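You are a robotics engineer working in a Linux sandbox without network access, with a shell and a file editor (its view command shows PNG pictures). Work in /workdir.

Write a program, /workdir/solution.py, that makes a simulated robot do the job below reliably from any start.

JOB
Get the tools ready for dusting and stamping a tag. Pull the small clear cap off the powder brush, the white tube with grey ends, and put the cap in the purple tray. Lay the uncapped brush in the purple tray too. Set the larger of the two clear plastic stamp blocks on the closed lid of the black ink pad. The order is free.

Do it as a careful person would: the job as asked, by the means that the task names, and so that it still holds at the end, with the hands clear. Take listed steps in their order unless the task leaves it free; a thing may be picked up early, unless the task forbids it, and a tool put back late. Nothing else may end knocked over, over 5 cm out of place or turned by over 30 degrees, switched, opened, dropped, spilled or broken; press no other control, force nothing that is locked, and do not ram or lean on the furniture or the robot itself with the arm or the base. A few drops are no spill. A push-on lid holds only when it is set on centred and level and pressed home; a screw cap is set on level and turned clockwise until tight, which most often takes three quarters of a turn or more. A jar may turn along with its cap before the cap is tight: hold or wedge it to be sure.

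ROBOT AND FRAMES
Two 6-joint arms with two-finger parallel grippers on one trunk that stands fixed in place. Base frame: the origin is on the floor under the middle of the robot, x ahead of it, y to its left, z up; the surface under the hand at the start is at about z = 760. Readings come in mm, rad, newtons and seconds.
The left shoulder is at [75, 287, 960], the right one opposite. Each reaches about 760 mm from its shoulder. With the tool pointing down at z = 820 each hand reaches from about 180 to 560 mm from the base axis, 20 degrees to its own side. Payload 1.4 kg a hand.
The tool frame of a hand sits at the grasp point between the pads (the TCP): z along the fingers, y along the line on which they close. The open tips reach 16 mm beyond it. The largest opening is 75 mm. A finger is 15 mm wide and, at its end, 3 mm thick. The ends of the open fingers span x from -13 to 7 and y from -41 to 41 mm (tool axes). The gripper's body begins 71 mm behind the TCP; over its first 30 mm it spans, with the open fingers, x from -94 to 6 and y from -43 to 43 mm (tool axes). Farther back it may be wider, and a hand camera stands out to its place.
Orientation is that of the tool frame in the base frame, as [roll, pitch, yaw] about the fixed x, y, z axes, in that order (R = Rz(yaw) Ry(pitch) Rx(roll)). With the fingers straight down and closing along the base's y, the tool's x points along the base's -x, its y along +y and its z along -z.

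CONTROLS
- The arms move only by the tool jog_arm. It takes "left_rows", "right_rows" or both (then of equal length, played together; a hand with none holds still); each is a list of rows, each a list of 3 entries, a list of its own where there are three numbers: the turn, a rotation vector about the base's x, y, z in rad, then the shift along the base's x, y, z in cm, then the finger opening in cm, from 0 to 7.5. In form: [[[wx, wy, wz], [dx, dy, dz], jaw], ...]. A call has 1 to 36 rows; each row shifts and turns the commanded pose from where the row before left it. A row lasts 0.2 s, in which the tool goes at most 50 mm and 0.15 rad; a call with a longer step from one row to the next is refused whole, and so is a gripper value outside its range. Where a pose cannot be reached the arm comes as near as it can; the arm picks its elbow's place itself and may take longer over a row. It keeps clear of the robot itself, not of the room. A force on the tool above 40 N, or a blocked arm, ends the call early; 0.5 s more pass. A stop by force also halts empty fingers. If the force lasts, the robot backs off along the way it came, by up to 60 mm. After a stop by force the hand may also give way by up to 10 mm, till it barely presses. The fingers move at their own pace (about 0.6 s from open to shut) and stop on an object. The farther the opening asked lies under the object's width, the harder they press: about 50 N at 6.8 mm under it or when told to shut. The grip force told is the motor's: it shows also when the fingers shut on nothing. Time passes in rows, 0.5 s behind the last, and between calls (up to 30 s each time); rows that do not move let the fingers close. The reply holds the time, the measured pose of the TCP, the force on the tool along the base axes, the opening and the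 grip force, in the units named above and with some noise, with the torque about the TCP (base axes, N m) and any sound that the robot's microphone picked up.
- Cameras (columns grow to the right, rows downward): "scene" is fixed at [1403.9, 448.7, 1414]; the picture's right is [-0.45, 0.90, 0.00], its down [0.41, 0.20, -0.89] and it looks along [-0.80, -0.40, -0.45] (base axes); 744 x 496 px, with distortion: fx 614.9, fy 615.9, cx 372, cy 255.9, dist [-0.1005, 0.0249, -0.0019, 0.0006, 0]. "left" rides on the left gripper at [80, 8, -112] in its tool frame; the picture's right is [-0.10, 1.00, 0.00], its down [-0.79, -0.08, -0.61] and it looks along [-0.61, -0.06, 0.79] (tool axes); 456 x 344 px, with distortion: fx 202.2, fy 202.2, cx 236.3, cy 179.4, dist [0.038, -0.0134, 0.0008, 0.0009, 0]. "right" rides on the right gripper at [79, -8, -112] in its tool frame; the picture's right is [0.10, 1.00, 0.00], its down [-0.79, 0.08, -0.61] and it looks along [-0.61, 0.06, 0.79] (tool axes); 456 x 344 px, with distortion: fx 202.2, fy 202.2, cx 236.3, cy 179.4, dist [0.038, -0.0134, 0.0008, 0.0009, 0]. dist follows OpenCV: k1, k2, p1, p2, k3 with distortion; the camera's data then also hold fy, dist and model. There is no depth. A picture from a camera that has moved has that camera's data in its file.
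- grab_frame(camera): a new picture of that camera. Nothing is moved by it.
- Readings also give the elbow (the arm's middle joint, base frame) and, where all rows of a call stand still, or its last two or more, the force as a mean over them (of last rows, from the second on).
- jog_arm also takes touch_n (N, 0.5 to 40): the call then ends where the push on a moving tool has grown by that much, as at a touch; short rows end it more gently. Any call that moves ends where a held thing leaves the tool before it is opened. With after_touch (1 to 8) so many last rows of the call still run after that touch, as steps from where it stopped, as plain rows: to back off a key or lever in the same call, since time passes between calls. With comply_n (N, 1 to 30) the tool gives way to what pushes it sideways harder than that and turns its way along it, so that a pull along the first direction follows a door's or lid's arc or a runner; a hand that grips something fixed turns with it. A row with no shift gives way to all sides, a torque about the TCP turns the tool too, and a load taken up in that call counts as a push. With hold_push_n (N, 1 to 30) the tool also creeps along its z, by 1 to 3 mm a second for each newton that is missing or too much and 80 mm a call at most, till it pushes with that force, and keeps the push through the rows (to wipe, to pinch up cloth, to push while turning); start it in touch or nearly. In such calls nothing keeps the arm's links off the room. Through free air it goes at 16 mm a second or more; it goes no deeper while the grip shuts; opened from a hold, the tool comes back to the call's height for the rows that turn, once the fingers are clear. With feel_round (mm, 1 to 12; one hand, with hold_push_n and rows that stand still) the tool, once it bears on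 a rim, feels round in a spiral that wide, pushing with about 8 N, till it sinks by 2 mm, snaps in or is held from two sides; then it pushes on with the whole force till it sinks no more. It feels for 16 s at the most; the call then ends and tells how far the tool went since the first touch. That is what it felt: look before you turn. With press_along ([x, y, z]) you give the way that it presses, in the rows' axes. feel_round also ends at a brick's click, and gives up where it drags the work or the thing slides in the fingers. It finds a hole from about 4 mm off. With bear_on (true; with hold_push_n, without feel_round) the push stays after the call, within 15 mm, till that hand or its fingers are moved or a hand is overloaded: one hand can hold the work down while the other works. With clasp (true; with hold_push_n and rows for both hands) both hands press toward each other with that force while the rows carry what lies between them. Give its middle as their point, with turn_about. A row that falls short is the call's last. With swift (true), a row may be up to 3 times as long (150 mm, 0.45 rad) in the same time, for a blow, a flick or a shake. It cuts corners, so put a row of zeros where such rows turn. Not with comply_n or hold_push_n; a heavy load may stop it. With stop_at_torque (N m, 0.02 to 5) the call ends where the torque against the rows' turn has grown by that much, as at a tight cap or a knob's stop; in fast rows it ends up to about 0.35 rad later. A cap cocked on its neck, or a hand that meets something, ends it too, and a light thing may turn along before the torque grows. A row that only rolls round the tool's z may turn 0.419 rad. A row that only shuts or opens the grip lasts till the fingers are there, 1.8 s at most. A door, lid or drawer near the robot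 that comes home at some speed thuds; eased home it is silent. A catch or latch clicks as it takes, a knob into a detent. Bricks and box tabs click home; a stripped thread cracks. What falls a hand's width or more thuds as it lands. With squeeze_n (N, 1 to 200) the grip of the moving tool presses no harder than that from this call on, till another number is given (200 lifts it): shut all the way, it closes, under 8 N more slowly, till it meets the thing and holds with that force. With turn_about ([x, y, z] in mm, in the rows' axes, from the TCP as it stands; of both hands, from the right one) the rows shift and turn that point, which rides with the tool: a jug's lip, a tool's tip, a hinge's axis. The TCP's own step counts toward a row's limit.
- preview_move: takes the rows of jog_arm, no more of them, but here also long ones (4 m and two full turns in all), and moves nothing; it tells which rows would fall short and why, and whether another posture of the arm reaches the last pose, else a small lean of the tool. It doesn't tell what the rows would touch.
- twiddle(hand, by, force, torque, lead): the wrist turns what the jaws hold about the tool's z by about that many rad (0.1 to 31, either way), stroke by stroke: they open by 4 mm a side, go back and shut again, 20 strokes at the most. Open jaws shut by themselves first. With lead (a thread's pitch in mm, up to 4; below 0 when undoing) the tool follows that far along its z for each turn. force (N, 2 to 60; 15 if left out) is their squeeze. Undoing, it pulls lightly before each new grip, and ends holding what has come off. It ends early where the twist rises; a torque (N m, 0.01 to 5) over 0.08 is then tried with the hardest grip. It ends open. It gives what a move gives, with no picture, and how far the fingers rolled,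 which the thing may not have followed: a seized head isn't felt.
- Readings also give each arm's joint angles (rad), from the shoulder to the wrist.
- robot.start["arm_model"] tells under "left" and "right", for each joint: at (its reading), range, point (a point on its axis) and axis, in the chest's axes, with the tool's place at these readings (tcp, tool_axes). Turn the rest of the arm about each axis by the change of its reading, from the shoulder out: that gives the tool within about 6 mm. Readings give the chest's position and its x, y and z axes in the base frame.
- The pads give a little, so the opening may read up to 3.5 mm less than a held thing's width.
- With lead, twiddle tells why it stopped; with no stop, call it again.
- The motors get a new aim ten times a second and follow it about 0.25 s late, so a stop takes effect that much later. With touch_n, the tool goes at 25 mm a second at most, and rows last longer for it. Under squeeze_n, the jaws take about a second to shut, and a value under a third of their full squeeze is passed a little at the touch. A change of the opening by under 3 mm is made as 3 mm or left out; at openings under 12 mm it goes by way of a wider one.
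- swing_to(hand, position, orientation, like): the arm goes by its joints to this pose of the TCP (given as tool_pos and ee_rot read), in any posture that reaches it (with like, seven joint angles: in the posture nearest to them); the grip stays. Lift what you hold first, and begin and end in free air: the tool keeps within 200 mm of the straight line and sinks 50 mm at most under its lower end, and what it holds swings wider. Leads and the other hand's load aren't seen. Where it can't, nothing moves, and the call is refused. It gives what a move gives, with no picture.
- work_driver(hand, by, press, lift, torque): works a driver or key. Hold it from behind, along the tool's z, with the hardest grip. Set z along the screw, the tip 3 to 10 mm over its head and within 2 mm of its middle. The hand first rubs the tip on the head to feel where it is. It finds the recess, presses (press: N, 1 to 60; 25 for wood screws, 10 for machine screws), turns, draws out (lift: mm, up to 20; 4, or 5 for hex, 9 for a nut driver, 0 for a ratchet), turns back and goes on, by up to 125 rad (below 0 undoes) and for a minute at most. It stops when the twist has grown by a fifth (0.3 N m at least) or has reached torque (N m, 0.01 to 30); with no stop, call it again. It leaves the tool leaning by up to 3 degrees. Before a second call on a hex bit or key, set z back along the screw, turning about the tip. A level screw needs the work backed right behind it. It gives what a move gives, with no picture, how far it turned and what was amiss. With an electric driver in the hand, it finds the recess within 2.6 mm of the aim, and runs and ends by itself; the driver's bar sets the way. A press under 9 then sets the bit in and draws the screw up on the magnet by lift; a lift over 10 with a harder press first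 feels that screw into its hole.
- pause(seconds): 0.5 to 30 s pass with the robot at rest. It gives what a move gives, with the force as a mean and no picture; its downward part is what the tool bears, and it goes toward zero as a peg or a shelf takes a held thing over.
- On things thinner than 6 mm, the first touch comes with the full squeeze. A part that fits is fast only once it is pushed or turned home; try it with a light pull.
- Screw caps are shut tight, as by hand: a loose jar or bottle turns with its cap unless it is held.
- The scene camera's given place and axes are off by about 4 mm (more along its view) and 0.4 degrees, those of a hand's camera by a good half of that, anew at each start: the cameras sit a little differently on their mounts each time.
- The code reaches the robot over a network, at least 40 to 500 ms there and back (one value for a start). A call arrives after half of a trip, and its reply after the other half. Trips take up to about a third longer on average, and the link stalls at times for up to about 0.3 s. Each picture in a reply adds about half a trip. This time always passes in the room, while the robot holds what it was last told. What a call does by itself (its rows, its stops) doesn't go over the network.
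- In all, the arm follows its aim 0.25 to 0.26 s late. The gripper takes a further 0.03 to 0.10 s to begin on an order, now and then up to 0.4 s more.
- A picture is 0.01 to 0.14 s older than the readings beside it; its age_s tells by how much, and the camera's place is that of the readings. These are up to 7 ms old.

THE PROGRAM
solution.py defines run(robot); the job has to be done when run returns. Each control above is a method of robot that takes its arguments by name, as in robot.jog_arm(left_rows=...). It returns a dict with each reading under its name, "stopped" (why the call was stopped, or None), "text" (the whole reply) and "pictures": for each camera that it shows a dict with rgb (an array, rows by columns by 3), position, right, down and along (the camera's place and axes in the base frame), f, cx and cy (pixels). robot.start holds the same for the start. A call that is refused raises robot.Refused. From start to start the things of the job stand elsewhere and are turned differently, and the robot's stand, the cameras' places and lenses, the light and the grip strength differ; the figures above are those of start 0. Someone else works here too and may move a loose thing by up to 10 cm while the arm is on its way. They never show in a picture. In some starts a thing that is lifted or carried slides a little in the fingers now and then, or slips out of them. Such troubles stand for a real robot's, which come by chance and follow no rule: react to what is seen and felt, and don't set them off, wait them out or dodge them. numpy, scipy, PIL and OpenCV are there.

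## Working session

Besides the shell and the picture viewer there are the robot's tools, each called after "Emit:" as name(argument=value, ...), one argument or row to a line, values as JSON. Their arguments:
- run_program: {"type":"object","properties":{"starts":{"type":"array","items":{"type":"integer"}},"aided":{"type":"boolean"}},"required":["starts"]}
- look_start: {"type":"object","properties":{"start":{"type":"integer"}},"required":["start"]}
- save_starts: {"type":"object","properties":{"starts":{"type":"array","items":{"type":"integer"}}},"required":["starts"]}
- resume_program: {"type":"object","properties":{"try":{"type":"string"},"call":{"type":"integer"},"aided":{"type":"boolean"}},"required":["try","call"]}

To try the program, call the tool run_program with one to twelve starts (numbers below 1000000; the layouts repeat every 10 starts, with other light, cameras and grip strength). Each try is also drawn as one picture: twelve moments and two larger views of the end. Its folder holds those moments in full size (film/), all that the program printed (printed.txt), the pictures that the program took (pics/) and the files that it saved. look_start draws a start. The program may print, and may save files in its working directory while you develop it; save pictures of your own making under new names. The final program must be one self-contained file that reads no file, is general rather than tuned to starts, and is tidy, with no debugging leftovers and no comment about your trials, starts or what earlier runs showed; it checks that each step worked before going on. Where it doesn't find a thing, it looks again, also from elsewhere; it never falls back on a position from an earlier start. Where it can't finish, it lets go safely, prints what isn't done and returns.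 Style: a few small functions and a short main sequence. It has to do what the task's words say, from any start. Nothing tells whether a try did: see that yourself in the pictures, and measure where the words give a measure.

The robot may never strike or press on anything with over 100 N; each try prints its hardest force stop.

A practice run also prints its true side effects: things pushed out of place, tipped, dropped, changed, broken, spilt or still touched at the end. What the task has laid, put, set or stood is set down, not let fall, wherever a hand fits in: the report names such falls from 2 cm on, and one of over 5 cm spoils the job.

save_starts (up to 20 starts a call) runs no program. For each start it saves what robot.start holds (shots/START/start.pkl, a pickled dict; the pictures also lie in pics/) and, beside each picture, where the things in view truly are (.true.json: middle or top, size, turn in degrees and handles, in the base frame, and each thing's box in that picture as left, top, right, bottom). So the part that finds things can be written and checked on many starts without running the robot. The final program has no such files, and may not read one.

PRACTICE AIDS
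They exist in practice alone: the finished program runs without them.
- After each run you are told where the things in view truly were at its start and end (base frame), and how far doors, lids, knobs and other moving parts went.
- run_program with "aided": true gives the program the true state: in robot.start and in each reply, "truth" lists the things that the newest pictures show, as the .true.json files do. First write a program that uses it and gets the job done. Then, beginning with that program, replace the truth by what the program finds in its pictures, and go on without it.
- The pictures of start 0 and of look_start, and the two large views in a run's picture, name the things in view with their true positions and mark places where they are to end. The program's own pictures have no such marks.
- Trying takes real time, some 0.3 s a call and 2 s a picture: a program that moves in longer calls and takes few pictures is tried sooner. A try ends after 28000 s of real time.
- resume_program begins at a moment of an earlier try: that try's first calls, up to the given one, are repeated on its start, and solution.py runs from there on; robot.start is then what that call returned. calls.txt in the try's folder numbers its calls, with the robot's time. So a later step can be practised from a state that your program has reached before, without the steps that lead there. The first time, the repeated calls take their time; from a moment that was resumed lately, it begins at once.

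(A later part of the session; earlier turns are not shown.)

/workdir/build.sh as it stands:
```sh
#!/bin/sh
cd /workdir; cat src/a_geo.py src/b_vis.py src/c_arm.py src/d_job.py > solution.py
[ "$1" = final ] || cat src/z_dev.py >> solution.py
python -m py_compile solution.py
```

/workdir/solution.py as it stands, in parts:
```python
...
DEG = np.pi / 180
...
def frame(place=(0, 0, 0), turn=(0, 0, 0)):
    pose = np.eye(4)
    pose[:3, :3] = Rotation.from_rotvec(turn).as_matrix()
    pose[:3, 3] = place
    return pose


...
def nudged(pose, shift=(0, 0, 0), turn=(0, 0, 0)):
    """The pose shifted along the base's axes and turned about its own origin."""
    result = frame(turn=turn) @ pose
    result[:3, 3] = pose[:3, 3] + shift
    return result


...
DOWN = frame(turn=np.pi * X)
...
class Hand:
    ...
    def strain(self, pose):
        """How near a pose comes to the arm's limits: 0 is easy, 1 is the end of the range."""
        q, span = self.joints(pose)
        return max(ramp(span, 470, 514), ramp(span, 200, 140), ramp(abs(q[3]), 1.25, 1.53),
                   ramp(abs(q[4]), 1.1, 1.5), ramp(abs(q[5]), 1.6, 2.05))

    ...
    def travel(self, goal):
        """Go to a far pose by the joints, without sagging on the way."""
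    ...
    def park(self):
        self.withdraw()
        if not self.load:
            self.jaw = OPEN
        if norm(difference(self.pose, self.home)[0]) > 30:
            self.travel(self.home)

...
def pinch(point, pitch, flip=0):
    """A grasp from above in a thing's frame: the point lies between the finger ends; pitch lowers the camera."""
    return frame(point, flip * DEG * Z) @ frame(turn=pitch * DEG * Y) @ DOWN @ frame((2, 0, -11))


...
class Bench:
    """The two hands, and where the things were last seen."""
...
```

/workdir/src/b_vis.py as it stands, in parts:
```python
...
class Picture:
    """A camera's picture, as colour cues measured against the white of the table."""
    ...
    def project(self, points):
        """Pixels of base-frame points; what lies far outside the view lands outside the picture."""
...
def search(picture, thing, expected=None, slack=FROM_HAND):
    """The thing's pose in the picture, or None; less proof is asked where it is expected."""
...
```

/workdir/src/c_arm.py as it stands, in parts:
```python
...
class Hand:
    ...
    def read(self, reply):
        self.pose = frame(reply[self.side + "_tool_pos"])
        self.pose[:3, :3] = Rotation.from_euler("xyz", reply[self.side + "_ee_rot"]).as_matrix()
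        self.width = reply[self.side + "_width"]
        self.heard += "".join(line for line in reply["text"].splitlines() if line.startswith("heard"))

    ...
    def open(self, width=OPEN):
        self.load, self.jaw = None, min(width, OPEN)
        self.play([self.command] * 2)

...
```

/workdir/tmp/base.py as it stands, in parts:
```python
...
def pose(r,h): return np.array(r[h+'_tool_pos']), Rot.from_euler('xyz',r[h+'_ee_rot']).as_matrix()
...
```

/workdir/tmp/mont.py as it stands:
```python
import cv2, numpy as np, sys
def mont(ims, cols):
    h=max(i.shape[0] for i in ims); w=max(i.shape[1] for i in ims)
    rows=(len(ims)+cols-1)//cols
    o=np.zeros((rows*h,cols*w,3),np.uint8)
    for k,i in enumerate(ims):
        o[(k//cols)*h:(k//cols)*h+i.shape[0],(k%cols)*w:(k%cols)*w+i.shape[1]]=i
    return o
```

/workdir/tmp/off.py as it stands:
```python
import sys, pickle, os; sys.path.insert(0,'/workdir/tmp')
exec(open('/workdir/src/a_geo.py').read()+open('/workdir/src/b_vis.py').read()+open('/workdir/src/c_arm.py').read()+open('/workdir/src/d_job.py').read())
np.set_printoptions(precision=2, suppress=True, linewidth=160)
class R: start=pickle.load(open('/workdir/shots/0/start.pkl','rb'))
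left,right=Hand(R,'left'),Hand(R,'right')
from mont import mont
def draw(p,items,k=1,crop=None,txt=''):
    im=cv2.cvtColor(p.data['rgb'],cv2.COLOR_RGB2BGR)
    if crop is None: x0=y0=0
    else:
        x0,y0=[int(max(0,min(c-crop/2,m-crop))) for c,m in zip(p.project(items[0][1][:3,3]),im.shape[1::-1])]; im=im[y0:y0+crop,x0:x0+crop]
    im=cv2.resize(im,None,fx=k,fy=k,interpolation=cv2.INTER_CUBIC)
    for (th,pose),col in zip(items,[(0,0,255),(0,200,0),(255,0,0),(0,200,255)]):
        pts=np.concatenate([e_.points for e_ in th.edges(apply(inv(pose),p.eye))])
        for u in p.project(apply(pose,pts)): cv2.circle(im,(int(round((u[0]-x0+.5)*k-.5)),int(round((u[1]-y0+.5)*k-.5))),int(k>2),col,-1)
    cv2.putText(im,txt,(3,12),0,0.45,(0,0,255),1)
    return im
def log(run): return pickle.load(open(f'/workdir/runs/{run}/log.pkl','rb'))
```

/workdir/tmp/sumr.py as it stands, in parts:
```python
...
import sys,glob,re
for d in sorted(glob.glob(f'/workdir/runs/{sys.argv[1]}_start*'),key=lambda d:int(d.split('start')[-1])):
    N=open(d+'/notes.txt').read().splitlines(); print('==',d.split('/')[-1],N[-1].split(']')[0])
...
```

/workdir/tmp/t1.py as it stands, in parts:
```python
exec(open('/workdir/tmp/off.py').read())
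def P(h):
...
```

Emit:
run_program(
  starts=[11,17,18,12],
  aided=true,
)

```text
start 11: the program ran to its end; ended at 281 s after 164 calls; force stops 0; side effects: none; picture: runs/016_start11/film.png
truly, at the start (base frame, mm): anti-static powder brush middle [542.0, -137.0, 776.0], turned -143.0 degrees; powder tray top [682.0, 103.0, 763.0], turned 21.0 degrees; large clear stamp middle [257.0, -128.0, 766.0], turned -96.0 degrees; ink pad lid middle [361.0, -191.0, 772.0], turned -135.0 degrees; watermark ink pad middle [361.0, -191.0, 767.0], turned -135.0 degrees; brush cap middle [565.0, -187.0, 774.0], turned -143.0 degrees; heat tool switch middle [602.0, -357.0, 792.0], turned to -0.0 degrees (shut 0.0, open -22.0); heat tool middle [610.0, -397.0, 792.0], turned -35.0 degrees; tweezer arm middle [560.0, -485.0, 768.0], turned to -0.0 degrees (shut 0.0, open 4.0); cross-lock tweezers middle [577.0, -493.0, 770.0], turned -51.0 degrees; wire stand middle [663.0, -435.0, 773.0], turned to -0.0 degrees (shut 0.0, open 62.0)
truly, at the end (base frame, mm): anti-static powder brush middle [705.0, 71.0, 779.0], turned -64.0 degrees; powder tray top [689.0, 100.0, 763.0], turned 21.0 degrees; large clear stamp middle [355.0, -189.0, 784.0], turned -155.0 degrees; ink pad lid middle [363.0, -190.0, 772.0], turned -135.0 degrees; watermark ink pad middle [363.0, -190.0, 767.0], turned -135.0 degrees; gel pen middle [233.0, -621.0, 764.0], turned -137.0 degrees; heat tool cord middle [470.0, -616.0, 768.0]; tweezer arm middle [560.0, -485.0, 768.0], turned to -0.0 degrees (shut 0.0, open 4.0); cross-lock tweezers middle [577.0, -493.0, 770.0], turned -51.0 degrees; heat tool middle [610.0, -397.0, 792.0], turned -35.0 degrees; heat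 tool switch middle [602.0, -357.0, 792.0], turned to -0.0 degrees (shut 0.0, open -22.0); gel pen middle [296.0, -705.0, 764.0], turned -128.0 degrees; card strip middle [106.0, -672.0, 760.0], turned -132.0 degrees; card strip middle [152.0, -718.0, 760.0], turned -137.0 degrees; wire stand middle [663.0, -435.0, 773.0], turned to -0.0 degrees (shut 0.0, open 62.0)
truly, parts that move: heat tool switch turns from 0 (shut) to -22 (open) degrees: -0 at the start, -0 to -0 on the way, -0 at the end; tweezer arm turns from 0 (shut) to 4 (open) degrees: -0 at the start, -0 to -0 on the way, -0 at the end; wire stand turns from 0 (shut) to 62 (open) degrees: -0 at the start, -0 to -0 on the way, -0 at the end; right powder box latch turns from 0 (shut) to 100 (open) degrees: -0 at the start, -0 to -0 on the way, -0 at the end; left powder box latch turns from 0 (shut) to 100 (open) degrees: -0 at the start, -0 to -0 on the way, -0 at the end

start 17: the program ran to its end; ended at 318 s after 196 calls; force stops 0; side effects: none; picture: runs/016_start17/film.png
truly, at the start (base frame, mm): anti-static powder brush middle [507.0, -172.0, 776.0], turned -143.0 degrees; powder tray top [655.0, 92.0, 763.0], turned -116.0 degrees; large clear stamp middle [237.0, -139.0, 766.0], turned 121.0 degrees; ink pad lid middle [325.0, -226.0, 772.0], turned -135.0 degrees; watermark ink pad middle [325.0, -226.0, 767.0], turned -135.0 degrees; brush cap middle [529.0, -222.0, 774.0], turned -143.0 degrees; heat tool switch middle [566.0, -392.0, 792.0], turned to -0.0 degrees (shut 0.0, open -22.0); heat tool middle [575.0, -432.0, 792.0], turned -35.0 degrees; cross-lock tweezers middle [542.0, -528.0, 770.0], turned -51.0 degrees; tweezer arm middle [525.0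, -520.0, 768.0], turned to -0.0 degrees (shut 0.0, open 4.0); wire stand middle [628.0, -470.0, 773.0], turned to -0.0 degrees (shut 0.0, open 62.0); powder tray middle [655.0, 92.0, 770.0], turned -116.0 degrees
truly, at the end (base frame, mm): anti-static powder brush middle [658.0, 99.0, 779.0], turned -13.0 degrees; powder tray top [653.0, 93.0, 763.0], turned -116.0 degrees; large clear stamp middle [234.0, -140.0, 766.0], turned 119.0 degrees; ink pad lid middle [325.0, -226.0, 772.0], turned -135.0 degrees; watermark ink pad middle [325.0, -226.0, 767.0], turned -135.0 degrees; heat tool switch middle [566.0, -392.0, 792.0], turned to -0.0 degrees (shut 0.0, open -22.0); heat tool middle [575.0, -432.0, 792.0], turned -35.0 degrees; gel pen middle [198.0, -656.0, 764.0], turned -137.0 degrees; heat tool cord middle [434.0, -651.0, 768.0]; gel pen middle [261.0, -740.0, 764.0], turned -128.0 degrees; wire stand middle [628.0, -470.0, 773.0], turned to -0.0 degrees (shut 0.0, open 62.0); card strip middle [71.0, -707.0, 760.0], turned -132.0 degrees; brush cap middle [449.0, 13.0, 774.0], turned -18.0 degrees; card strip middle [117.0, -753.0, 760.0], turned -137.0 degrees
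truly, parts that move: heat tool switch turns from 0 (shut) to -22 (open) degrees: -0 at the start, -0 to -0 on the way, -0 at the end; tweezer arm turns from 0 (shut) to 4 (open) degrees: -0 at the start, -0 to -0 on the way, -0 at the end; wire stand turns from 0 (shut) to 62 (open) degrees: -0 at the start, -0 to -0 on the way, -0 at the end; right powder box latch turns from 0 (shut) to 100 (open) degrees: -0 at the start, -0 to -0 on the way, -0 at the end; left powder box latch turns from 0 (shut) to 100 (open) degrees: -0 at the start, -0 to -0 on the way, -0 at the end
Setback while trying to set the large stamp on the ink pad: the right hand cannot reach there
Setback while trying to set the large stamp on the ink pad: the large stamp is not where it was
Setback while trying to set the large stamp on the ink pad: the right hand cannot reach there
Setback while trying to set the large stamp on the ink pad: the large stamp is not where it was
Setback while trying to set the large stamp on the ink pad: the large stamp is not where it was
Setback while trying to set the large stamp on the ink pad: the large stamp is not where it was
NOT DONE: set the large stamp on the ink pad
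Setback while trying to put the cap in the tray: the left hand cannot reach there
Setback while trying to put the cap in the tray: the left hand cannot reach there
Setback while trying to put the cap in the tray: the left hand cannot reach there
Setback while trying to put the cap in the tray: the left hand cannot reach there
Setback while trying to put the cap in the tray: the left hand cannot reach there
Setback while trying to put the cap in the tray: the left hand cannot reach there
NOT DONE: put the cap in the tray

start 18: the program ran to its end; ended at 206 s after 147 calls; force stops 0; side effects: none; picture: runs/016_start18/film.png
truly, at the start (base frame, mm): anti-static powder brush middle [507.0, -102.0, 776.0], turned -143.0 degrees; powder tray top [517.0, 173.0, 763.0], turned 125.0 degrees; large clear stamp middle [254.0, -90.0, 766.0], turned -107.0 degrees; ink pad lid middle [325.0, -156.0, 772.0], turned -135.0 degrees; watermark ink pad middle [325.0, -156.0, 767.0], turned -135.0 degrees; powder tray middle [517.0, 173.0, 770.0], turned 125.0 degrees; brush cap middle [529.0, -152.0, 774.0], turned -143.0 degrees; heat tool switch middle [566.0, -322.0, 792.0], turned to -0.0 degrees (shut 0.0, open -22.0); heat tool middle [575.0, -362.0, 792.0], turned -35.0 degrees; cross-lock tweezers middle [542.0, -458.0, 770.0], turned -51.0 degrees; tweezer arm middle [525.0, -450.0, 768.0], turned to -0.0 degrees (shut 0.0, open 4.0)
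truly, at the end (base frame, mm): anti-static powder brush middle [499.0, 159.0, 779.0], turned -143.0 degrees; powder tray top [520.0, 173.0, 763.0], turned 126.0 degrees; large clear stamp middle [327.0, -161.0, 784.0], turned -108.0 degrees; ink pad lid middle [326.0, -155.0, 772.0], turned -135.0 degrees; gel pen middle [197.0, -585.0, 764.0], turned -137.0 degrees; watermark ink pad middle [326.0, -155.0, 767.0], turned -135.0 degrees; heat tool cord middle [434.0, -581.0, 768.0]; tweezer arm middle [525.0, -450.0, 768.0], turned to -0.0 degrees (shut 0.0, open 4.0); cross-lock tweezers middle [542.0, -458.0, 770.0], turned -51.0 degrees; heat tool middle [575.0, -362.0, 792.0], turned -35.0 degrees; gel pen middle [261.0, -669.0, 764.0], turned -128.0 degrees; powder tray middle [520.0, 173.0, 770.0], turned 126.0 degrees; card strip middle [117.0, -682.0, 760.0], turned -137.0 degrees; brush cap middle [573.0, 149.0, 778.0], turned -60.0 degrees
truly, parts that move: heat tool switch turns from 0 (shut) to -22 (open) degrees: -0 at the start, -0 to -0 on the way, -0 at the end; tweezer arm turns from 0 (shut) to 4 (open) degrees: -0 at the start, -0 to -0 on the way, -0 at the end; right powder box latch turns from 0 (shut) to 100 (open) degrees: -0 at the start, -0 to -0 on the way, -0 at the end; left powder box latch turns from 0 (shut) to 100 (open) degrees: -0 at the start, -0 to -0 on the way, -0 at the end

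start 12: the program ran to its end; ended at 317 s after 208 calls; force stops 0; side effects: merry stamp tipped; picture: runs/016_start12/film.png
truly, at the start (base frame, mm): anti-static powder brush middle [542.0, -137.0, 776.0], turned -143.0 degrees; powder tray top [636.0, 232.0, 763.0], turned 42.0 degrees; large clear stamp middle [397.0, -76.0, 766.0], turned 100.0 degrees; ink pad lid middle [361.0, -191.0, 772.0], turned -135.0 degrees; gel pen middle [233.0, -621.0, 764.0], turned -137.0 degrees; gel pen middle [296.0, -704.0, 764.0], turned -128.0 degrees; heat tool cord middle [470.0, -616.0, 768.0]; card strip middle [106.0, -672.0, 760.0], turned -132.0 degrees; card strip middle [152.0, -718.0, 760.0], turned -137.0 degrees; watermark ink pad middle [361.0, -191.0, 767.0], turned -135.0 degrees; tweezer arm middle [560.0, -485.0, 768.0], turned to -0.0 degrees (shut 0.0, open 4.0); cross-lock tweezers middle [577.0, -493.0, 770.0], turned -51.0 degrees; heat tool middle [610.0, -397.0, 792.0], turned -35.0 degrees; heat tool switch middle [602.0, -357.0, 792.0], turned to -0.0 degrees (shut 0.0, open -22.0); punch lever middle [318.0, -855.0, 818.0], turned to -0.0 degrees (shut 0.0, open 18.0); circle punch middle [317.0, -854.0, 785.0], turned 135.0 degrees
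truly, at the end (base frame, mm): anti-static powder brush middle [643.0, 228.0, 779.0], turned 98.0 degrees; powder tray top [634.0, 234.0, 763.0], turned 42.0 degrees; large clear stamp middle [359.0, -193.0, 784.0], turned -109.0 degrees; ink pad lid middle [362.0, -190.0, 772.0], turned -135.0 degrees; watermark ink pad middle [362.0, -190.0, 767.0], turned -135.0 degrees; gel pen middle [233.0, -621.0, 764.0], turned -137.0 degrees; tweezer arm middle [560.0, -485.0, 768.0], turned to -0.0 degrees (shut 0.0, open 4.0); heat tool cord middle [470.0, -616.0, 768.0]; cross-lock tweezers middle [577.0, -493.0, 770.0], turned -51.0 degrees; heat tool middle [610.0, -397.0, 792.0], turned -35.0 degrees; heat tool switch middle [602.0, -357.0, 792.0], turned to -0.0 degrees (shut 0.0, open -22.0); gel pen middle [296.0, -704.0, 764.0], turned -128.0 degrees; card strip middle [106.0, -672.0, 760.0], turned -132.0 degrees; brush cap middle [580.0, 214.0, 778.0], turned -44.0 degrees; card strip middle [152.0, -718.0, 760.0], turned -137.0 degrees; wire stand middle [663.0, -435.0, 773.0], turned to -0.0 degrees (shut 0.0, open 62.0)
truly, parts that move: tweezer arm turns from 0 (shut) to 4 (open) degrees: -0 at the start, -0 to -0 on the way, -0 at the end; heat tool switch turns from 0 (shut) to -22 (open) degrees: -0 at the start, -0 to -0 on the way, -0 at the end; punch lever turns from 0 (shut) to 18 (open) degrees: -0 at the start, -0 to -0 on the way, -0 at the end; wire stand turns from 0 (shut) to 62 (open) degrees: -0 at the start, -0 to -0 on the way, -0 at the end; right powder box latch turns from 0 (shut) to 100 (open) degrees: -0 at the start, -0 to -0 on the way, -0 at the end; left powder box latch turns from 0 (shut) to 100 (open) degrees: -0 at the start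, -0 to -0 on the way, -0 at the end
Setback while trying to set the large stamp on the ink pad: the right hand stopped in row 9 (right hand): the held thing left the tool; the commanded pose is now the measured one
Setback while trying to set the large stamp on the ink pad: the right hand stopped in row 4 (right hand): the held thing left the tool; the commanded pose is now the measured one
```

```bash
cd /workdir && grep -v "search scene" runs/016_start17/notes.txt | cut -c1-260 | head -64; echo; cut -c1-200 runs/016_start12/notes.txt | head -40
```

```text
[6 t16 p1] search right large stamp [ 239. -134.  761.] 0.85 [-2.3  9.2 -5.5]
[8 t20 p2] search right large stamp [ 232. -136.  762.] 0.90 [-6.8 -2.5  0.5]
[10 t21 p3] search right large stamp [ 234. -133.  761.] 0.91 [ 1.9  2.8 -0.3]
[12 t23 p4] search right large stamp [ 235. -131.  761.] 0.81 [ 1.4  2.  -0.4]
[19 t29 p4] STOP short ["right hand out of reach, approached as far as the arm can: row 1 (row 1: the arm would meet the robot's body; short by 5.0 mm and 0.017 rad)"] set_stamp/fetch/pick/move
[19 t29 p4] SETBACK the right hand cannot reach there set_stamp/fetch/pick/move/refuse
[26 t44 p5] search right large stamp None 0.00 
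[26 t44 p5] SETBACK the large stamp is not where it was set_stamp/fetch/pick/approach/see/miss
[30 t56 p7] search right large stamp [ 225. -136.  759.] 0.89 
[32 t61 p7] STOP short ["right hand out of reach, approached as far as the arm can: row 18 (row 18: the arm would meet the robot's body; short by 3.0 mm and 0.07 rad)"] set_stamp/fetch/pick/approach/travel
[32 t61 p7] SETBACK the right hand cannot reach there set_stamp/fetch/pick/approach/travel/refuse
[36 t71 p8] search right large stamp None 0.00 
[36 t71 p8] SETBACK the large stamp is not where it was set_stamp/fetch/pick/approach/see/miss
[40 t82 p10] search right large stamp [ 233. -133.  756.] 0.90 
[43 t87 p11] search right large stamp [ 227. -139.  761.] 0.79 [-6.3 -6.6 -5.9]
[45 t95 p12] search right large stamp None 0.00 
[45 t95 p12] SETBACK the large stamp is not where it was set_stamp/fetch/pick/approach/see/miss
[49 t107 p14] search right large stamp [ 226. -135.  758.] 0.91 
[52 t110 p15] search right large stamp [ 229. -136.  758.] 0.77 [ 3.2 -0.4 -8.8]
[54 t118 p16] search right large stamp None 0.00 
[54 t118 p16] SETBACK the large stamp is not where it was set_stamp/fetch/pick/approach/see/miss
[58 t130 p17] search right brush [ 503. -169.  768.] 0.98 [-16.1 -13.5  -8.1]
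[61 t135 p18] search right brush [ 502. -170.  769.] 0.97 [-1.2 -0.2  1.2]
[65 t137 p19] search right brush [ 502. -168.  771.] 0.97 [0.5 1.5 1.5]
[70 t142 p19] pregrip right lag [ 3.2 -0.   6.5] strain 0.00 pitch/roll [-2.  3.] in tool [ 9.9 -0.2  6.9]
[72 t146 p19] grip right brush 31.0
[75 t148 p20] refit right brush 0.76 [-0.8  0.7 -0.5] 1 deg
[80 t160 p21] refit right brush 0.69 [ 0.8  0.7 -1.7] 3 deg
[82 t167 p22] refit left brush 0.95 [ 5.7 -5.4  6.7] 5 deg
[85 t170 p23] refit left brush 0.86 [ 1.1 -2.6  2. ] 1 deg
[88 t172 p24] refit left brush 0.85 [-0.8 -0.4  0.8] 0 deg
[90 t173 p25] refit left brush 0.81 [-0.1 -2.2 -0.1] 0 deg
[94 t177 p25] pregrip left lag [-3.9  1.9 -0.7] strain 0.00 pitch/roll [-73.   3.] in tool [-4.6  0.9 13. ]
[96 t182 p25] grip left cap 20.0
[97 t185 p25] SOUND ['heard: pop']
[103 t196 p26] search left tray [668.  88. 773.] 0.80 [12.4 -1.3 -0.6]
[103 t196 p26] SETBACK the left hand cannot reach there stow_cap/deliver/approach/travel/refuse
[108 t201 p27] search left tray [666.  89. 774.] 0.82 [-2.2  1.5 -0.4]
[108 t201 p27] SETBACK the left hand cannot reach there stow_cap/deliver/approach/travel/refuse
[113 t206 p28] search left tray [667.  88. 774.] 0.77 [ 1.6 -1.3  0.2]
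[113 t206 p28] SETBACK the left hand cannot reach there stow_cap/deliver/approach/travel/refuse
[118 t211 p29] search left tray [666.  86. 774.] 0.79 [-1.5 -2.   0.2]
[118 t211 p29] SETBACK the left hand cannot reach there stow_cap/deliver/approach/travel/refuse
[123 t215 p30] search left tray [665.  86. 774.] 0.80 [-0.1  0.   0.2]
[123 t215 p30] SETBACK the left hand cannot reach there stow_cap/deliver/approach/travel/refuse
[128 t220 p31] search left tray [666.  87. 774.] 0.79 [0.4 0.8 0.1]
[128 t220 p31] SETBACK the left hand cannot reach there stow_cap/deliver/approach/travel/refuse
[144 t238 p31] touch left [(17.3, 4.3), (13.7, 5.4), (8.3, 6.9), (1.3, 5.7), (1.5, 6.2), (0.3, 5.6), (-3.2, 8.3), (-3.4, 9.9)] lag 25.4 strain 0.00 [-0.3  1.2 -3.4]
[152 t249 p32] refit right brush 0.70 [-0.8  0.1 -0.4] 1 deg
[162 t264 p32] touch right [(11.5, 0.5), (4.6, 1.8), (4.5, 0.6), (-0.1, 1.2), (0.4, -0.5), (-5.9, 2.6), (-5.3, -0.2), (-6.0, 5.5)] lag 10.0 strain 0.00 [-0.5 -0.2 -6. ]
[170 t281 p33] search left brush [363. -72. 774.] 0.93 [-4.1 -4.6 -1.7]
[172 t283 p34] search left brush [362. -73. 773.] 0.88 [-1.3 -0.9 -1.7]
[174 t284 p35] search left brush [360. -75. 773.] 0.89 [-1.9 -1.7  0.2]
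[176 t287 p35] pregrip left lag [ 2.2 -2.5  9.2] strain 0.00 pitch/roll [-7. -7.] in tool [10.  -0.2  7.9]
[178 t290 p35] grip left brush 30.4
[181 t292 p36] refit left brush 0.77 [ 5.2 -2.8 -4.2] 6 deg
[183 t300 p37] search left tray [660.  94. 774.] 0.75 [-5.6  7.  -0.1]
[185 t301 p38] search left tray [660.  91. 771.] 0.71 [-0.6 -3.2 -3.3]
[190 t307 p38] touch left [(6.9, 2.3), (2.8, 2.6), (2.7, 2.9)] lag 13.4 strain 0.12 [ 1.3 -0.9  2.7]
[195 t311 p39] search left brush [664.  95. 776.] 0.85 [15.5 -0.8 -0.3]
[195 t311 p39] ends [[-53.0, -10.0, 8.0], [55.0, 0.0, -4.0]]

[3 t7 p0] search scene large stamp [384. -83. 766.] 0.98 
[3 t7 p0] search scene ink pad [ 350. -198.  768.] 1.00 
[3 t7 p0] search scene brush [ 547. -131.  776.] 0.70 
[3 t7 p0] search scene tray [627. 227. 774.] 0.93 
[6 t16 p1] search right large stamp [403. -71. 767.] 0.88 [18.8 12.4  0.1]
[8 t19 p2] search right large stamp [402. -73. 766.] 0.90 [-1.2 -2.6 -0.5]
[10 t22 p3] search right large stamp [399. -76. 767.] 0.91 [-2.7 -3.2  0.9]
[12 t24 p4] search right large stamp [398. -77. 767.] 0.78 [-1.5 -0.4 -0.4]
[14 t26 p4] pregrip right lag [1.7 2.6 7.2] strain 0.48 pitch/roll [-20.   1.] in tool [-1.2  0.9 14.4]
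[16 t30 p4] grip right large stamp 61.9
[19 t36 p4] STOP jog_arm stopped in row 9 (right hand): the held thing left the tool; the commanded pose is now the measured one set_stamp/deliver/approach/travel {'left': ([268.2, 380.3, 949.3], [3.1
[19 t36 p4] SETBACK the right hand stopped in row 9 (right hand): the held thing left the tool; the commanded pose is now the measured one set_stamp/deliver/approach/travel
[23 t44 p5] search scene large stamp [366. -53. 766.] 0.95 
[26 t51 p6] search right large stamp [378. -43. 765.] 0.87 [12.1  9.1 -1.4]
[28 t54 p7] search right large stamp [378. -46. 764.] 0.86 [ 0.3 -2.8 -0.9]
[30 t56 p8] search right large stamp [379. -46. 765.] 0.93 [0.6 0.2 0.4]
[33 t58 p9] search right large stamp [380. -47. 765.] 0.96 [ 0.8 -0.8  0.6]
[38 t64 p9] pregrip right lag [1.8 2.1 7.5] strain 0.00 pitch/roll [-21.  -0.] in tool [-1.3  0.9 14.8]
[40 t67 p9] grip right large stamp 59.3
[41 t70 p9] STOP jog_arm stopped in row 4 (right hand): the held thing left the tool; the commanded pose is now the measured one set_stamp/fetch/pick/move {'left': ([268.1, 380.2, 949.3], [3.141, -0.0
[41 t70 p9] SETBACK the right hand stopped in row 4 (right hand): the held thing left the tool; the commanded pose is now the measured one set_stamp/fetch/pick/move
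[47 t80 p10] search scene large stamp [361. -55. 766.] 0.98 
[49 t84 p11] search right large stamp [375. -40. 763.] 0.85 
[52 t88 p12] search right large stamp [373. -45. 765.] 0.68 [-2.5 -4.5 -1.7]
[54 t91 p13] search right large stamp [373. -42. 762.] 0.88 [ 0.7  2.2 -2.8]
[56 t93 p14] search right large stamp [373. -43. 763.] 0.78 [-0.1 -0.5  1. ]
[65 t103 p14] pregrip right lag [-0.6 -2.1 -4. ] strain 0.00 pitch/roll [-22.   2.] in tool [ 1.3  2.  18.4]
[67 t106 p14] grip right large stamp 60.0
[71 t112 p15] search right ink pad [ 366. -186.  766.] 0.98 [16.8 12.  -2.1]
[73 t114 p16] search right ink pad [ 365. -185.  767.] 0.94 [-1.5  1.   0.6]
[79 t120 p16] touch right [(5.7, 1.8), (1.6, 0.1), (0.8, 1.1), (-1.2, 4.9), (-2.2, 9.6)] lag 11.7 strain 0.00 [ 0.3 -1.1 -2.2]
[88 t136 p18] search right brush [ 544. -128.  772.] 0.96 [-3.2  3.3 -4.3]
[91 t139 p19] search right brush [ 544. -129.  773.] 0.90 [ 0.5 -0.6  1.7]
[93 t140 p20] search right brush [ 543. -130.  774.] 0.86 [-0.6 -1.   0.3]
[98 t146 p20] pregrip right lag [ 4.   1.  10.5] strain 0.00 pitch/roll [ -4. -11.] in tool [9.3 0.4 8.4]
[100 t150 p20] grip right brush 30.7
[103 t152 p21] refit right brush 0.74 [-1.7  6.1 -4.5] 5 deg
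[108 t165 p22] refit right brush 0.74 [ 0.1 -0.9  5.7] 4 deg
[110 t172 p23] refit left brush 0.87 [ 6.6 -6.  -9.4] 6 deg
[113 t175 p24] refit left brush 0.87 [1.7 1.7 1.8] 0 deg
```

View /workdir/runs/016_start12/film.png

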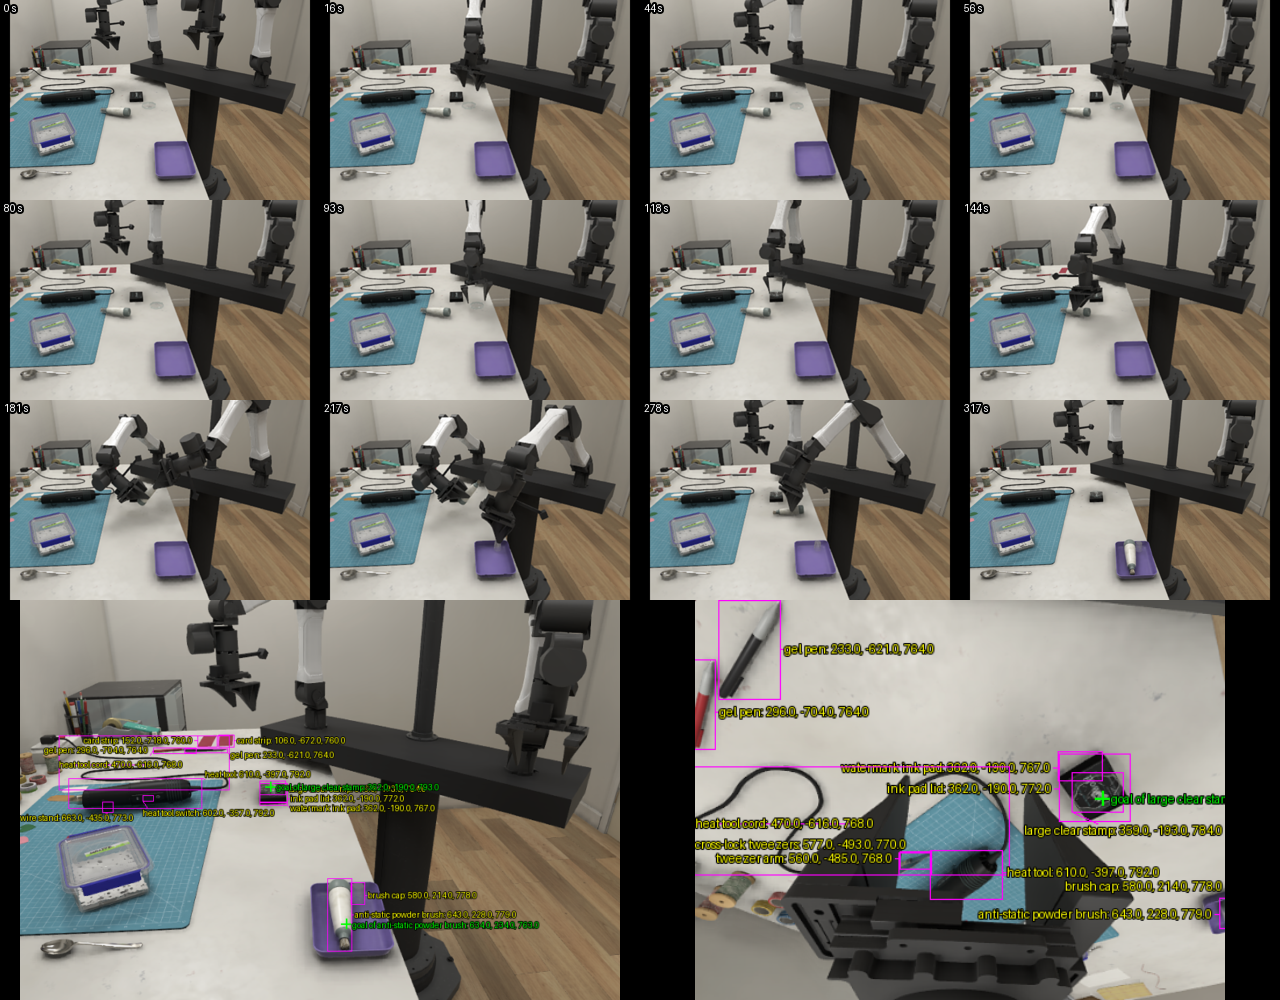

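```bash
cd /workdir && cat > tmp/a.py <<'E'
exec(open('/workdir/tmp/off.py').read())
L=log('016_start12')
for i,e in enumerate(L):
    for t in e['truth'] or []:
        if 'stamp' in t['name'] and (i<19 or 'large' not in t['name']): print(i,e['cam'],t['name'],t['centre'],t['size'],t['yaw'],t.get('tilt'))
ims=[]
for i in (2,3,4,8,9,13,14,17):
    e=L[i]; p=Picture(e['data']); pose=e['result'][0][2] if e['result'] else L[16]['result'][0][2]
    u=p.project(pose[:3,3]).astype(int); im=cv2.cvtColor(e['data']['rgb'],cv2.COLOR_RGB2BGR)
    im=cv2.getRectSubPix(im,(150,130),tuple(map(float,u))); im=cv2.resize(im,None,fx=2.6,fy=2.6,interpolation=cv2.INTER_CUBIC)
    m=np.median(im); im=np.clip((im-m)*(2.5 if i<17 else 1)+150,0,255).astype(np.uint8); cv2.putText(im,str(i),(3,14),0,.5,(0,0,255)); ims.append(im)
cv2.imwrite('tmp/m0.png',mont(ims,4))
E
rm -f tmp/m0.png; python tmp/a.py; grep -l "merry" -r shots/*/pics/*.true.json runs/*/printed.txt 2>/dev/null | head -3
```

```text
0 scene large clear stamp [397.0, -76.0, 766.0] [65.0, 65.0, 13.0] 100.0 0
1 right large clear stamp [397.0, -76.0, 766.0] [65.0, 65.0, 13.0] 100.0 0
2 right large clear stamp [397.0, -76.0, 766.0] [65.0, 65.0, 13.0] 100.0 0
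3 right large clear stamp [397.0, -76.0, 766.0] [65.0, 65.0, 13.0] 100.0 0
4 right large clear stamp [397.0, -76.0, 766.0] [65.0, 65.0, 13.0] 100.0 0
5 scene large clear stamp [374.0, -50.0, 766.0] [65.0, 65.0, 13.0] -109.0 180
6 right large clear stamp [374.0, -50.0, 766.0] [65.0, 65.0, 13.0] -109.0 180
7 right large clear stamp [374.0, -50.0, 766.0] [65.0, 65.0, 13.0] -109.0 180
8 right large clear stamp [374.0, -50.0, 766.0] [65.0, 65.0, 13.0] -109.0 180
9 right large clear stamp [374.0, -50.0, 766.0] [65.0, 65.0, 13.0] -109.0 180
10 scene large clear stamp [369.0, -53.0, 766.0] [65.0, 65.0, 13.0] -104.0 180
11 right large clear stamp [369.0, -53.0, 766.0] [65.0, 65.0, 13.0] -104.0 180
12 right large clear stamp [369.0, -53.0, 766.0] [65.0, 65.0, 13.0] -104.0 180
13 right large clear stamp [369.0, -53.0, 766.0] [65.0, 65.0, 13.0] -104.0 180
14 right large clear stamp [369.0, -53.0, 766.0] [65.0, 65.0, 13.0] -104.0 180
15 right large clear stamp [337.0, -212.0, 851.0] [65.0, 65.0, 13.0] -109.0 176
16 right large clear stamp [354.0, -201.0, 822.0] [65.0, 65.0, 13.0] -109.0 177
17 right large clear stamp [359.0, -193.0, 784.0] [65.0, 65.0, 13.0] -109.0 180
18 right large clear stamp [359.0, -193.0, 784.0] [65.0, 65.0, 13.0] -109.0 180
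```

View /workdir/tmp/m0.png

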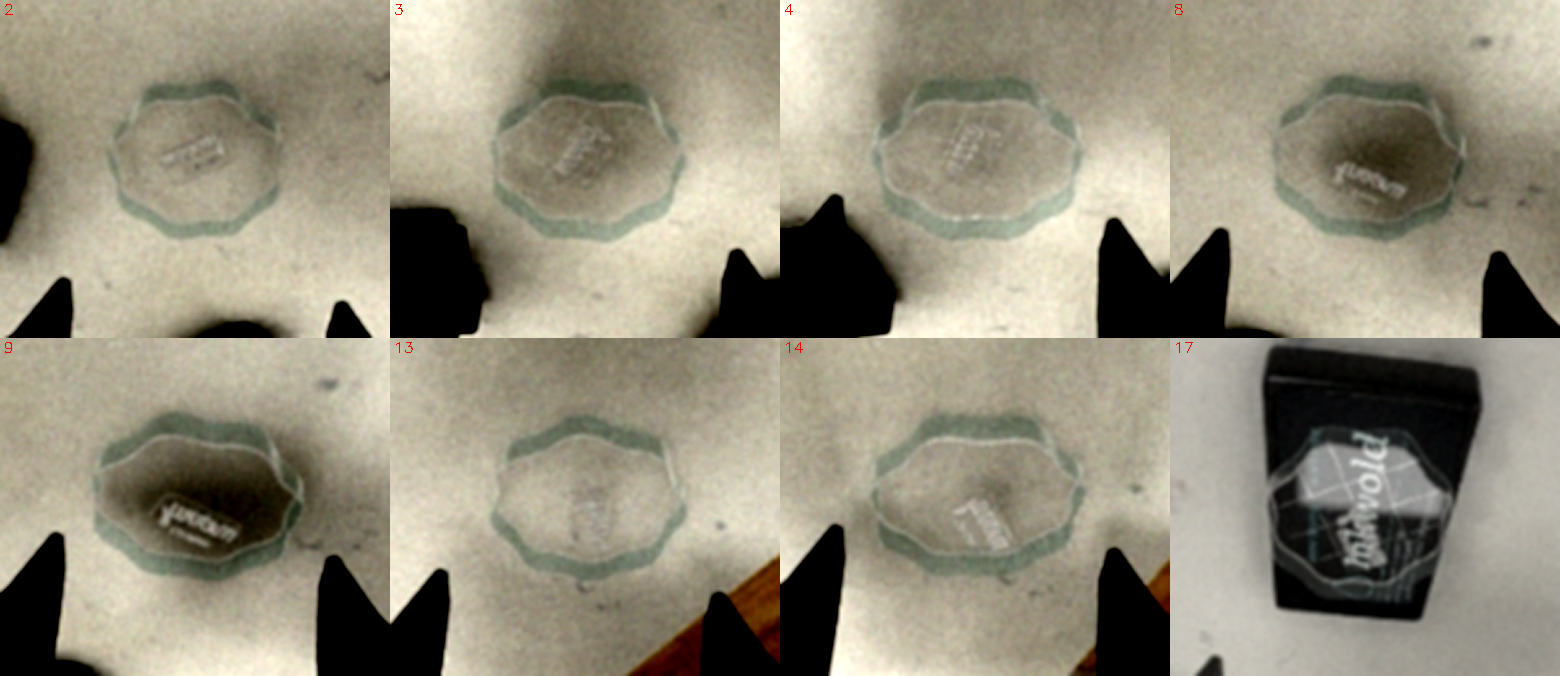

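```bash
cd /workdir && cat > tmp/slips.py <<'E'
exec(open('/workdir/tmp/off.py').read())
import glob,re
for d in sorted(glob.glob(f'runs/{sys.argv[1]}_start*')):
    if not os.path.exists(d+'/notes.txt'): continue
    N=open(d+'/notes.txt').read().splitlines()
    S=[l for l in N if 'STOP' in l and 'held thing' in l]
    if not S: continue
    L=log(d.split('/')[1])
    for l in S:
        k=int(re.search(r' p(\d+)\]',l).group(1))
        st=lambda es:[t for e in es for t in e['truth'] or [] if t['name']=='large clear stamp' and t['centre'][2]<790]
        a,b=st(L[:k+1]),st(L[k+1:])
        P=eval(l[l.index("{'left'"):])['right']; R_=Rotation.from_euler('xyz',P[1]).as_matrix()
        if a and b:
            a,b=a[-1],b[0]; print(d[5:],re.search(r'row \d+',l).group(0),re.search(r'one (\S+)',l).group(1),'z',P[0][2],'moved from tool (x,y)',((np.array(b['centre'])-P[0])*[1,1,0]@R_)[:2].round(),'tilt',a['tilt'],b['tilt'])
        else: print(d[5:],l[:140])
E
python tmp/slips.py '0*'; rm -f tmp/m0.png; python tmp/show.py 016_start17 "[1,4,5,8,11,12,15,16]" 4 m0 0.85
```

```text
008_start2 row 4 set_stamp/pick/move z 823.4 moved from tool (x,y) [1. 1.] tilt 0 0
011_start13 row 4 set_stamp/pick/move z 822.9 moved from tool (x,y) [-5. -7.] tilt 0 0
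011_start13 row 4 set_stamp/pick/move z 823.1 moved from tool (x,y) [12. -1.] tilt 0 0
016_start12 row 9 set_stamp/deliver/approach/travel z 857.3 moved from tool (x,y) [89. 69.] tilt 0 180
016_start12 row 4 set_stamp/fetch/pick/move z 823.4 moved from tool (x,y) [ 5. -6.] tilt 180 180
40
```

View /workdir/tmp/m0.png

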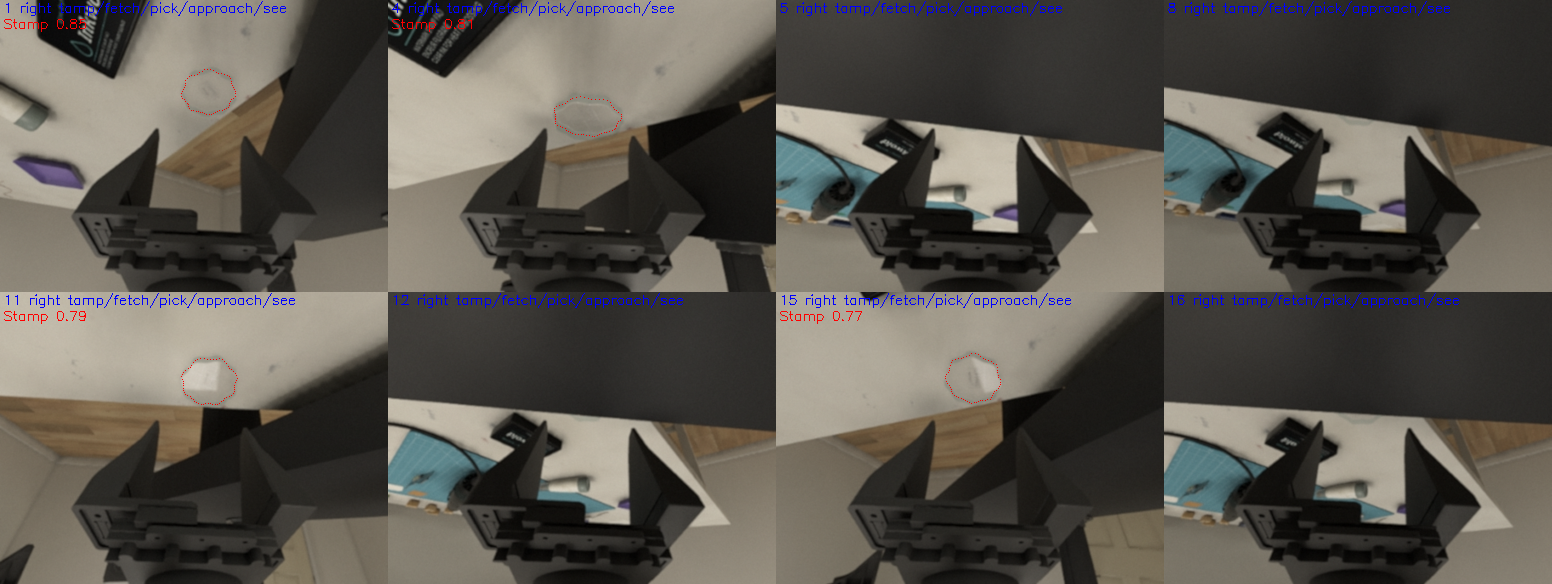

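```bash
cd /workdir && cat > tmp/probe.py <<'E'

def run(robot):
    import pickle
    out = []
    bench = Bench(robot); r, l = bench.right, bench.left
    l.park()
    r.travel(frame((330, -150, 930), np.pi * Z) @ DOWN)
    g = np.random.default_rng(1)
    while len(out) < 700:
        y, yaw, pitch, z = g.uniform(-200, 40), g.uniform(180, 360), g.uniform(0, 42), g.choice([766.5, 766.5, 790, 830])
        tool = frame((170, y, z), yaw * DEG * Z) @ pinch((0, 0, 2), pitch)
        a = nudged(tool, 170 * X)
        if r.strain(nudged(tool, 60 * X)) >= 1 or r.strain(a) >= 1: continue
        rows = [[t.tolist(), (s / 10).tolist(), 7.5] for s, t in map(difference, [r.command, a], [a, tool])]
        out.append((y, yaw, pitch, z, tool, robot.preview_move(right_rows=rows)['text']))
    pickle.dump(out, open('probe.pkl', 'wb'))
E
./build.sh final; cat tmp/probe.py >> solution.py
```

```text
(no output)
```

Emit:
run_program(
  starts=[7],
  aided=true,
)

```text
start 7: the program ran to its end; ended at 223 s after 702 calls; force stops 0; side effects: none; picture: runs/017_start7/film.png
truly, at the start (base frame, mm): anti-static powder brush middle [507.0, -173.0, 776.0], turned -143.0 degrees; powder tray top [655.0, 92.0, 763.0], turned -116.0 degrees; large clear stamp middle [237.0, -139.0, 766.0], turned 121.0 degrees; ink pad lid middle [325.0, -226.0, 772.0], turned -135.0 degrees; watermark ink pad middle [325.0, -226.0, 767.0], turned -135.0 degrees; brush cap middle [529.0, -222.0, 774.0], turned -143.0 degrees; heat tool switch middle [566.0, -392.0, 792.0], turned to -0.0 degrees (shut 0.0, open -22.0); heat tool middle [575.0, -432.0, 792.0], turned -35.0 degrees; powder tray middle [655.0, 92.0, 770.0], turned -116.0 degrees; cross-lock tweezers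 middle [542.0, -528.0, 770.0], turned -51.0 degrees; tweezer arm middle [525.0, -520.0, 768.0], turned to -0.0 degrees (shut 0.0, open 4.0); right powder box latch middle [747.0, -274.0, 811.0], turned to -0.0 degrees (shut 0.0, open 100.0); wire stand middle [628.0, -470.0, 773.0], turned to -0.0 degrees (shut 0.0, open 62.0); craft mat middle [707.0, -354.0, 761.0], turned -135.0 degrees
truly, at the end (base frame, mm): anti-static powder brush middle [507.0, -173.0, 776.0], turned -143.0 degrees; powder tray top [655.0, 92.0, 763.0], turned -116.0 degrees; large clear stamp middle [237.0, -139.0, 766.0], turned 121.0 degrees; ink pad lid middle [325.0, -226.0, 772.0], turned -135.0 degrees; watermark ink pad middle [325.0, -226.0, 767.0], turned -135.0 degrees; brush cap middle [529.0, -222.0, 774.0], turned -143.0 degrees; heat tool switch middle [566.0, -392.0, 792.0], turned to -0.0 degrees (shut 0.0, open -22.0); heat tool middle [575.0, -432.0, 792.0], turned -35.0 degrees; powder tray middle [655.0, 92.0, 770.0], turned -116.0 degrees; cross-lock tweezers middle [542.0, -528.0, 770.0], turned -51.0 degrees
truly, parts that move: heat tool switch turns from 0 (shut) to -22 (open) degrees: -0 at the start, -0 to -0 on the way, -0 at the end; tweezer arm turns from 0 (shut) to 4 (open) degrees: -0 at the start, -0 to -0 on the way, -0 at the end; right powder box latch turns from 0 (shut) to 100 (open) degrees: -0 at the start, -0 to -0 on the way, -0 at the end; wire stand turns from 0 (shut) to 62 (open) degrees: -0 at the start, -0 to -0 on the way, -0 at the end
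```

```bash
cd /workdir && ./build.sh; cat > tmp/a.py <<'E'
exec(open('/workdir/tmp/off.py').read())
import re
P=pickle.load(open('/workdir/runs/017_start7/probe.pkl','rb'))
D=[]
for y,yaw,pitch,z,tool,t in P:
    m=re.search(r'row 2: the arm would meet the robot[^;]*; short by ([\d.]+)',t)
    if 'row 1:' in t or (not m and 'row 2' in t): continue
    D.append((y,yaw,pitch,z,170+(float(m.group(1)) if m else 0)))
D=np.array(D); np.save('tmp/chest.npy',D); print(len(D))
for lo,hi in((-200,-120),(-120,-40),(-40,40)):
  print('y',lo,hi)
  for p0,p1 in ((0,10),(10,20),(20,30),(30,42)):
    print('  pitch',p0,' '.join(f"{a}:"+'/'.join(f'{v:.0f}' for v in D[(D[:,0]>lo)&(D[:,0]<hi)&(D[:,2]>p0)&(D[:,2]<p1)&(D[:,3]<770)&(abs(D[:,1]-a)<7.5),4][:2]) for a in range(195,360,15)))
E
python tmp/a.py
```

```text
700
y -200 -120
  pitch 0 195:216/192 210:213/208 225:217/217 240:229 255:228/229 270:231/231 285:247/243 300:253 315:269/268 330: 345:
  pitch 10 195:219/298 210:221/218 225:260/227 240:232/229 255:233/233 270:231/231 285:247/236 300:250/248 315:259/252 330: 345:
  pitch 20 195:300/311 210: 225: 240:246/241 255:232/234 270:231/232 285:236/236 300:239/237 315: 330: 345:
  pitch 30 195: 210: 225: 240: 255: 270:230 285:225/229 300:227/225 315: 330: 345:
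y -120 -40
  pitch 0 195:187/202 210:211 225:216/221 240:229/222 255: 270:231/238 285:244/255 300:260/259 315:267/265 330:265/271 345:
  pitch 10 195:195/278 210:222/257 225:273 240: 255:233/231 270:231/234 285:247 300:249/253 315:259/259 330: 345:
  pitch 20 195:308/311 210:303/285 225:274/264 240:249/256 255:235/232 270:231/234 285:236/239 300:242/238 315:238/234 330:235/232 345:
  pitch 30 195:322 210:301/301 225:290/284 240:241/247 255:239/237 270:235/234 285:226/229 300:228/230 315:227/220 330: 345:
y -40 40
  pitch 0 195:198/198 210:212/204 225:218/219 240:227/224 255:227/230 270:236/228 285:249/252 300:258/261 315:265/264 330:268/268 345:268/270
  pitch 10 195:282 210:291/283 225:226 240:235 255:231/231 270:230/234 285:244 300:250/248 315:259/251 330:261/257 345:
  pitch 20 195:314/308 210:292/293 225:275/277 240:241/253 255:235/235 270:231/231 285:239/234 300:238/242 315:243/242 330:227/234 345:
  pitch 30 195:322/323 210:311/313 225:277/283 240:245/253 255:235/238 270:235/230 285:225/229 300:229/226 315:223/222 330:213/218 345:
```

```bash
cd /workdir && cat > tmp/a.py <<'E'
exec(open('/workdir/tmp/off.py').read())
D=np.load('tmp/chest.npy'); D=D[D[:,4]>172]
T=np.array([frame((x,y,z),yaw*DEG*Z)@pinch((0,0,2),p) for y,yaw,p,z,x in D])
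def clear(v,T):
    pts=np.array([(v[0],0,v[1]),(v[2],v[3],v[4]),(v[2],-v[3],v[4]),(v[5],v[6],v[7]),(v[5],-v[6],v[7])])
    P=np.einsum('nij,kj->nki',T[:,:3,:3],pts)+T[:,None,:3,3]
    return (np.hypot(np.maximum(P[...,0]-165,0),np.maximum(P[...,2]-v[8],0))).min(1)-v[9]
best=None
g=np.random.default_rng(0)
for k in range(30):
    r=least_squares(lambda v:clear(v,T),np.array([85,-112,-70,30,-80,0,30,-50,860,35.])+g.normal(0,8,10),loss='soft_l1',f_scale=2,bounds=([-200]*8+[800,25],[200]*8+[900,60]))
    if best is None or r.cost<best.cost: best=r
v=best.x.round(); e=clear(v,T); print(v,len(D),np.percentile(e,[1,5,25,50,75,95,99]))
for z in (766.5,790,830): print(z,np.percentile(e[D[:,3]==z],[1,5,50,95,99]))
E
python tmp/a.py
```

```text
Traceback (most recent call last):
  File "/workdir/tmp/a.py", line 11, in <module>
    r=least_squares(lambda v:clear(v,T),np.array([85,-112,-70,30,-80,0,30,-50,860,35.])+g.normal(0,8,10),loss='soft_l1',f_scale=2,bounds=([-200]*8+[800,25],[200]*8+[900,60]))
ValueError: Initial guess is outside of provided bounds
```

```bash
cd /workdir && sed -i 's/+g.normal(0,8,10)/+g.uniform(-9,9,10)/' tmp/a.py && python tmp/a.py
```

```text
[  73. -112.  -75.   42.  -59.  -10.   42.  -29.  849.   25.] 700 [-9.94 -4.94 -1.47 -0.03  1.81  4.88  8.42]
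766.5 [-10.41  -6.18  -0.45   3.47   4.49]
790 [-7.61 -5.64  0.33  7.7   8.91]
830 [-5.18 -3.69  0.27  4.89  7.09]
```

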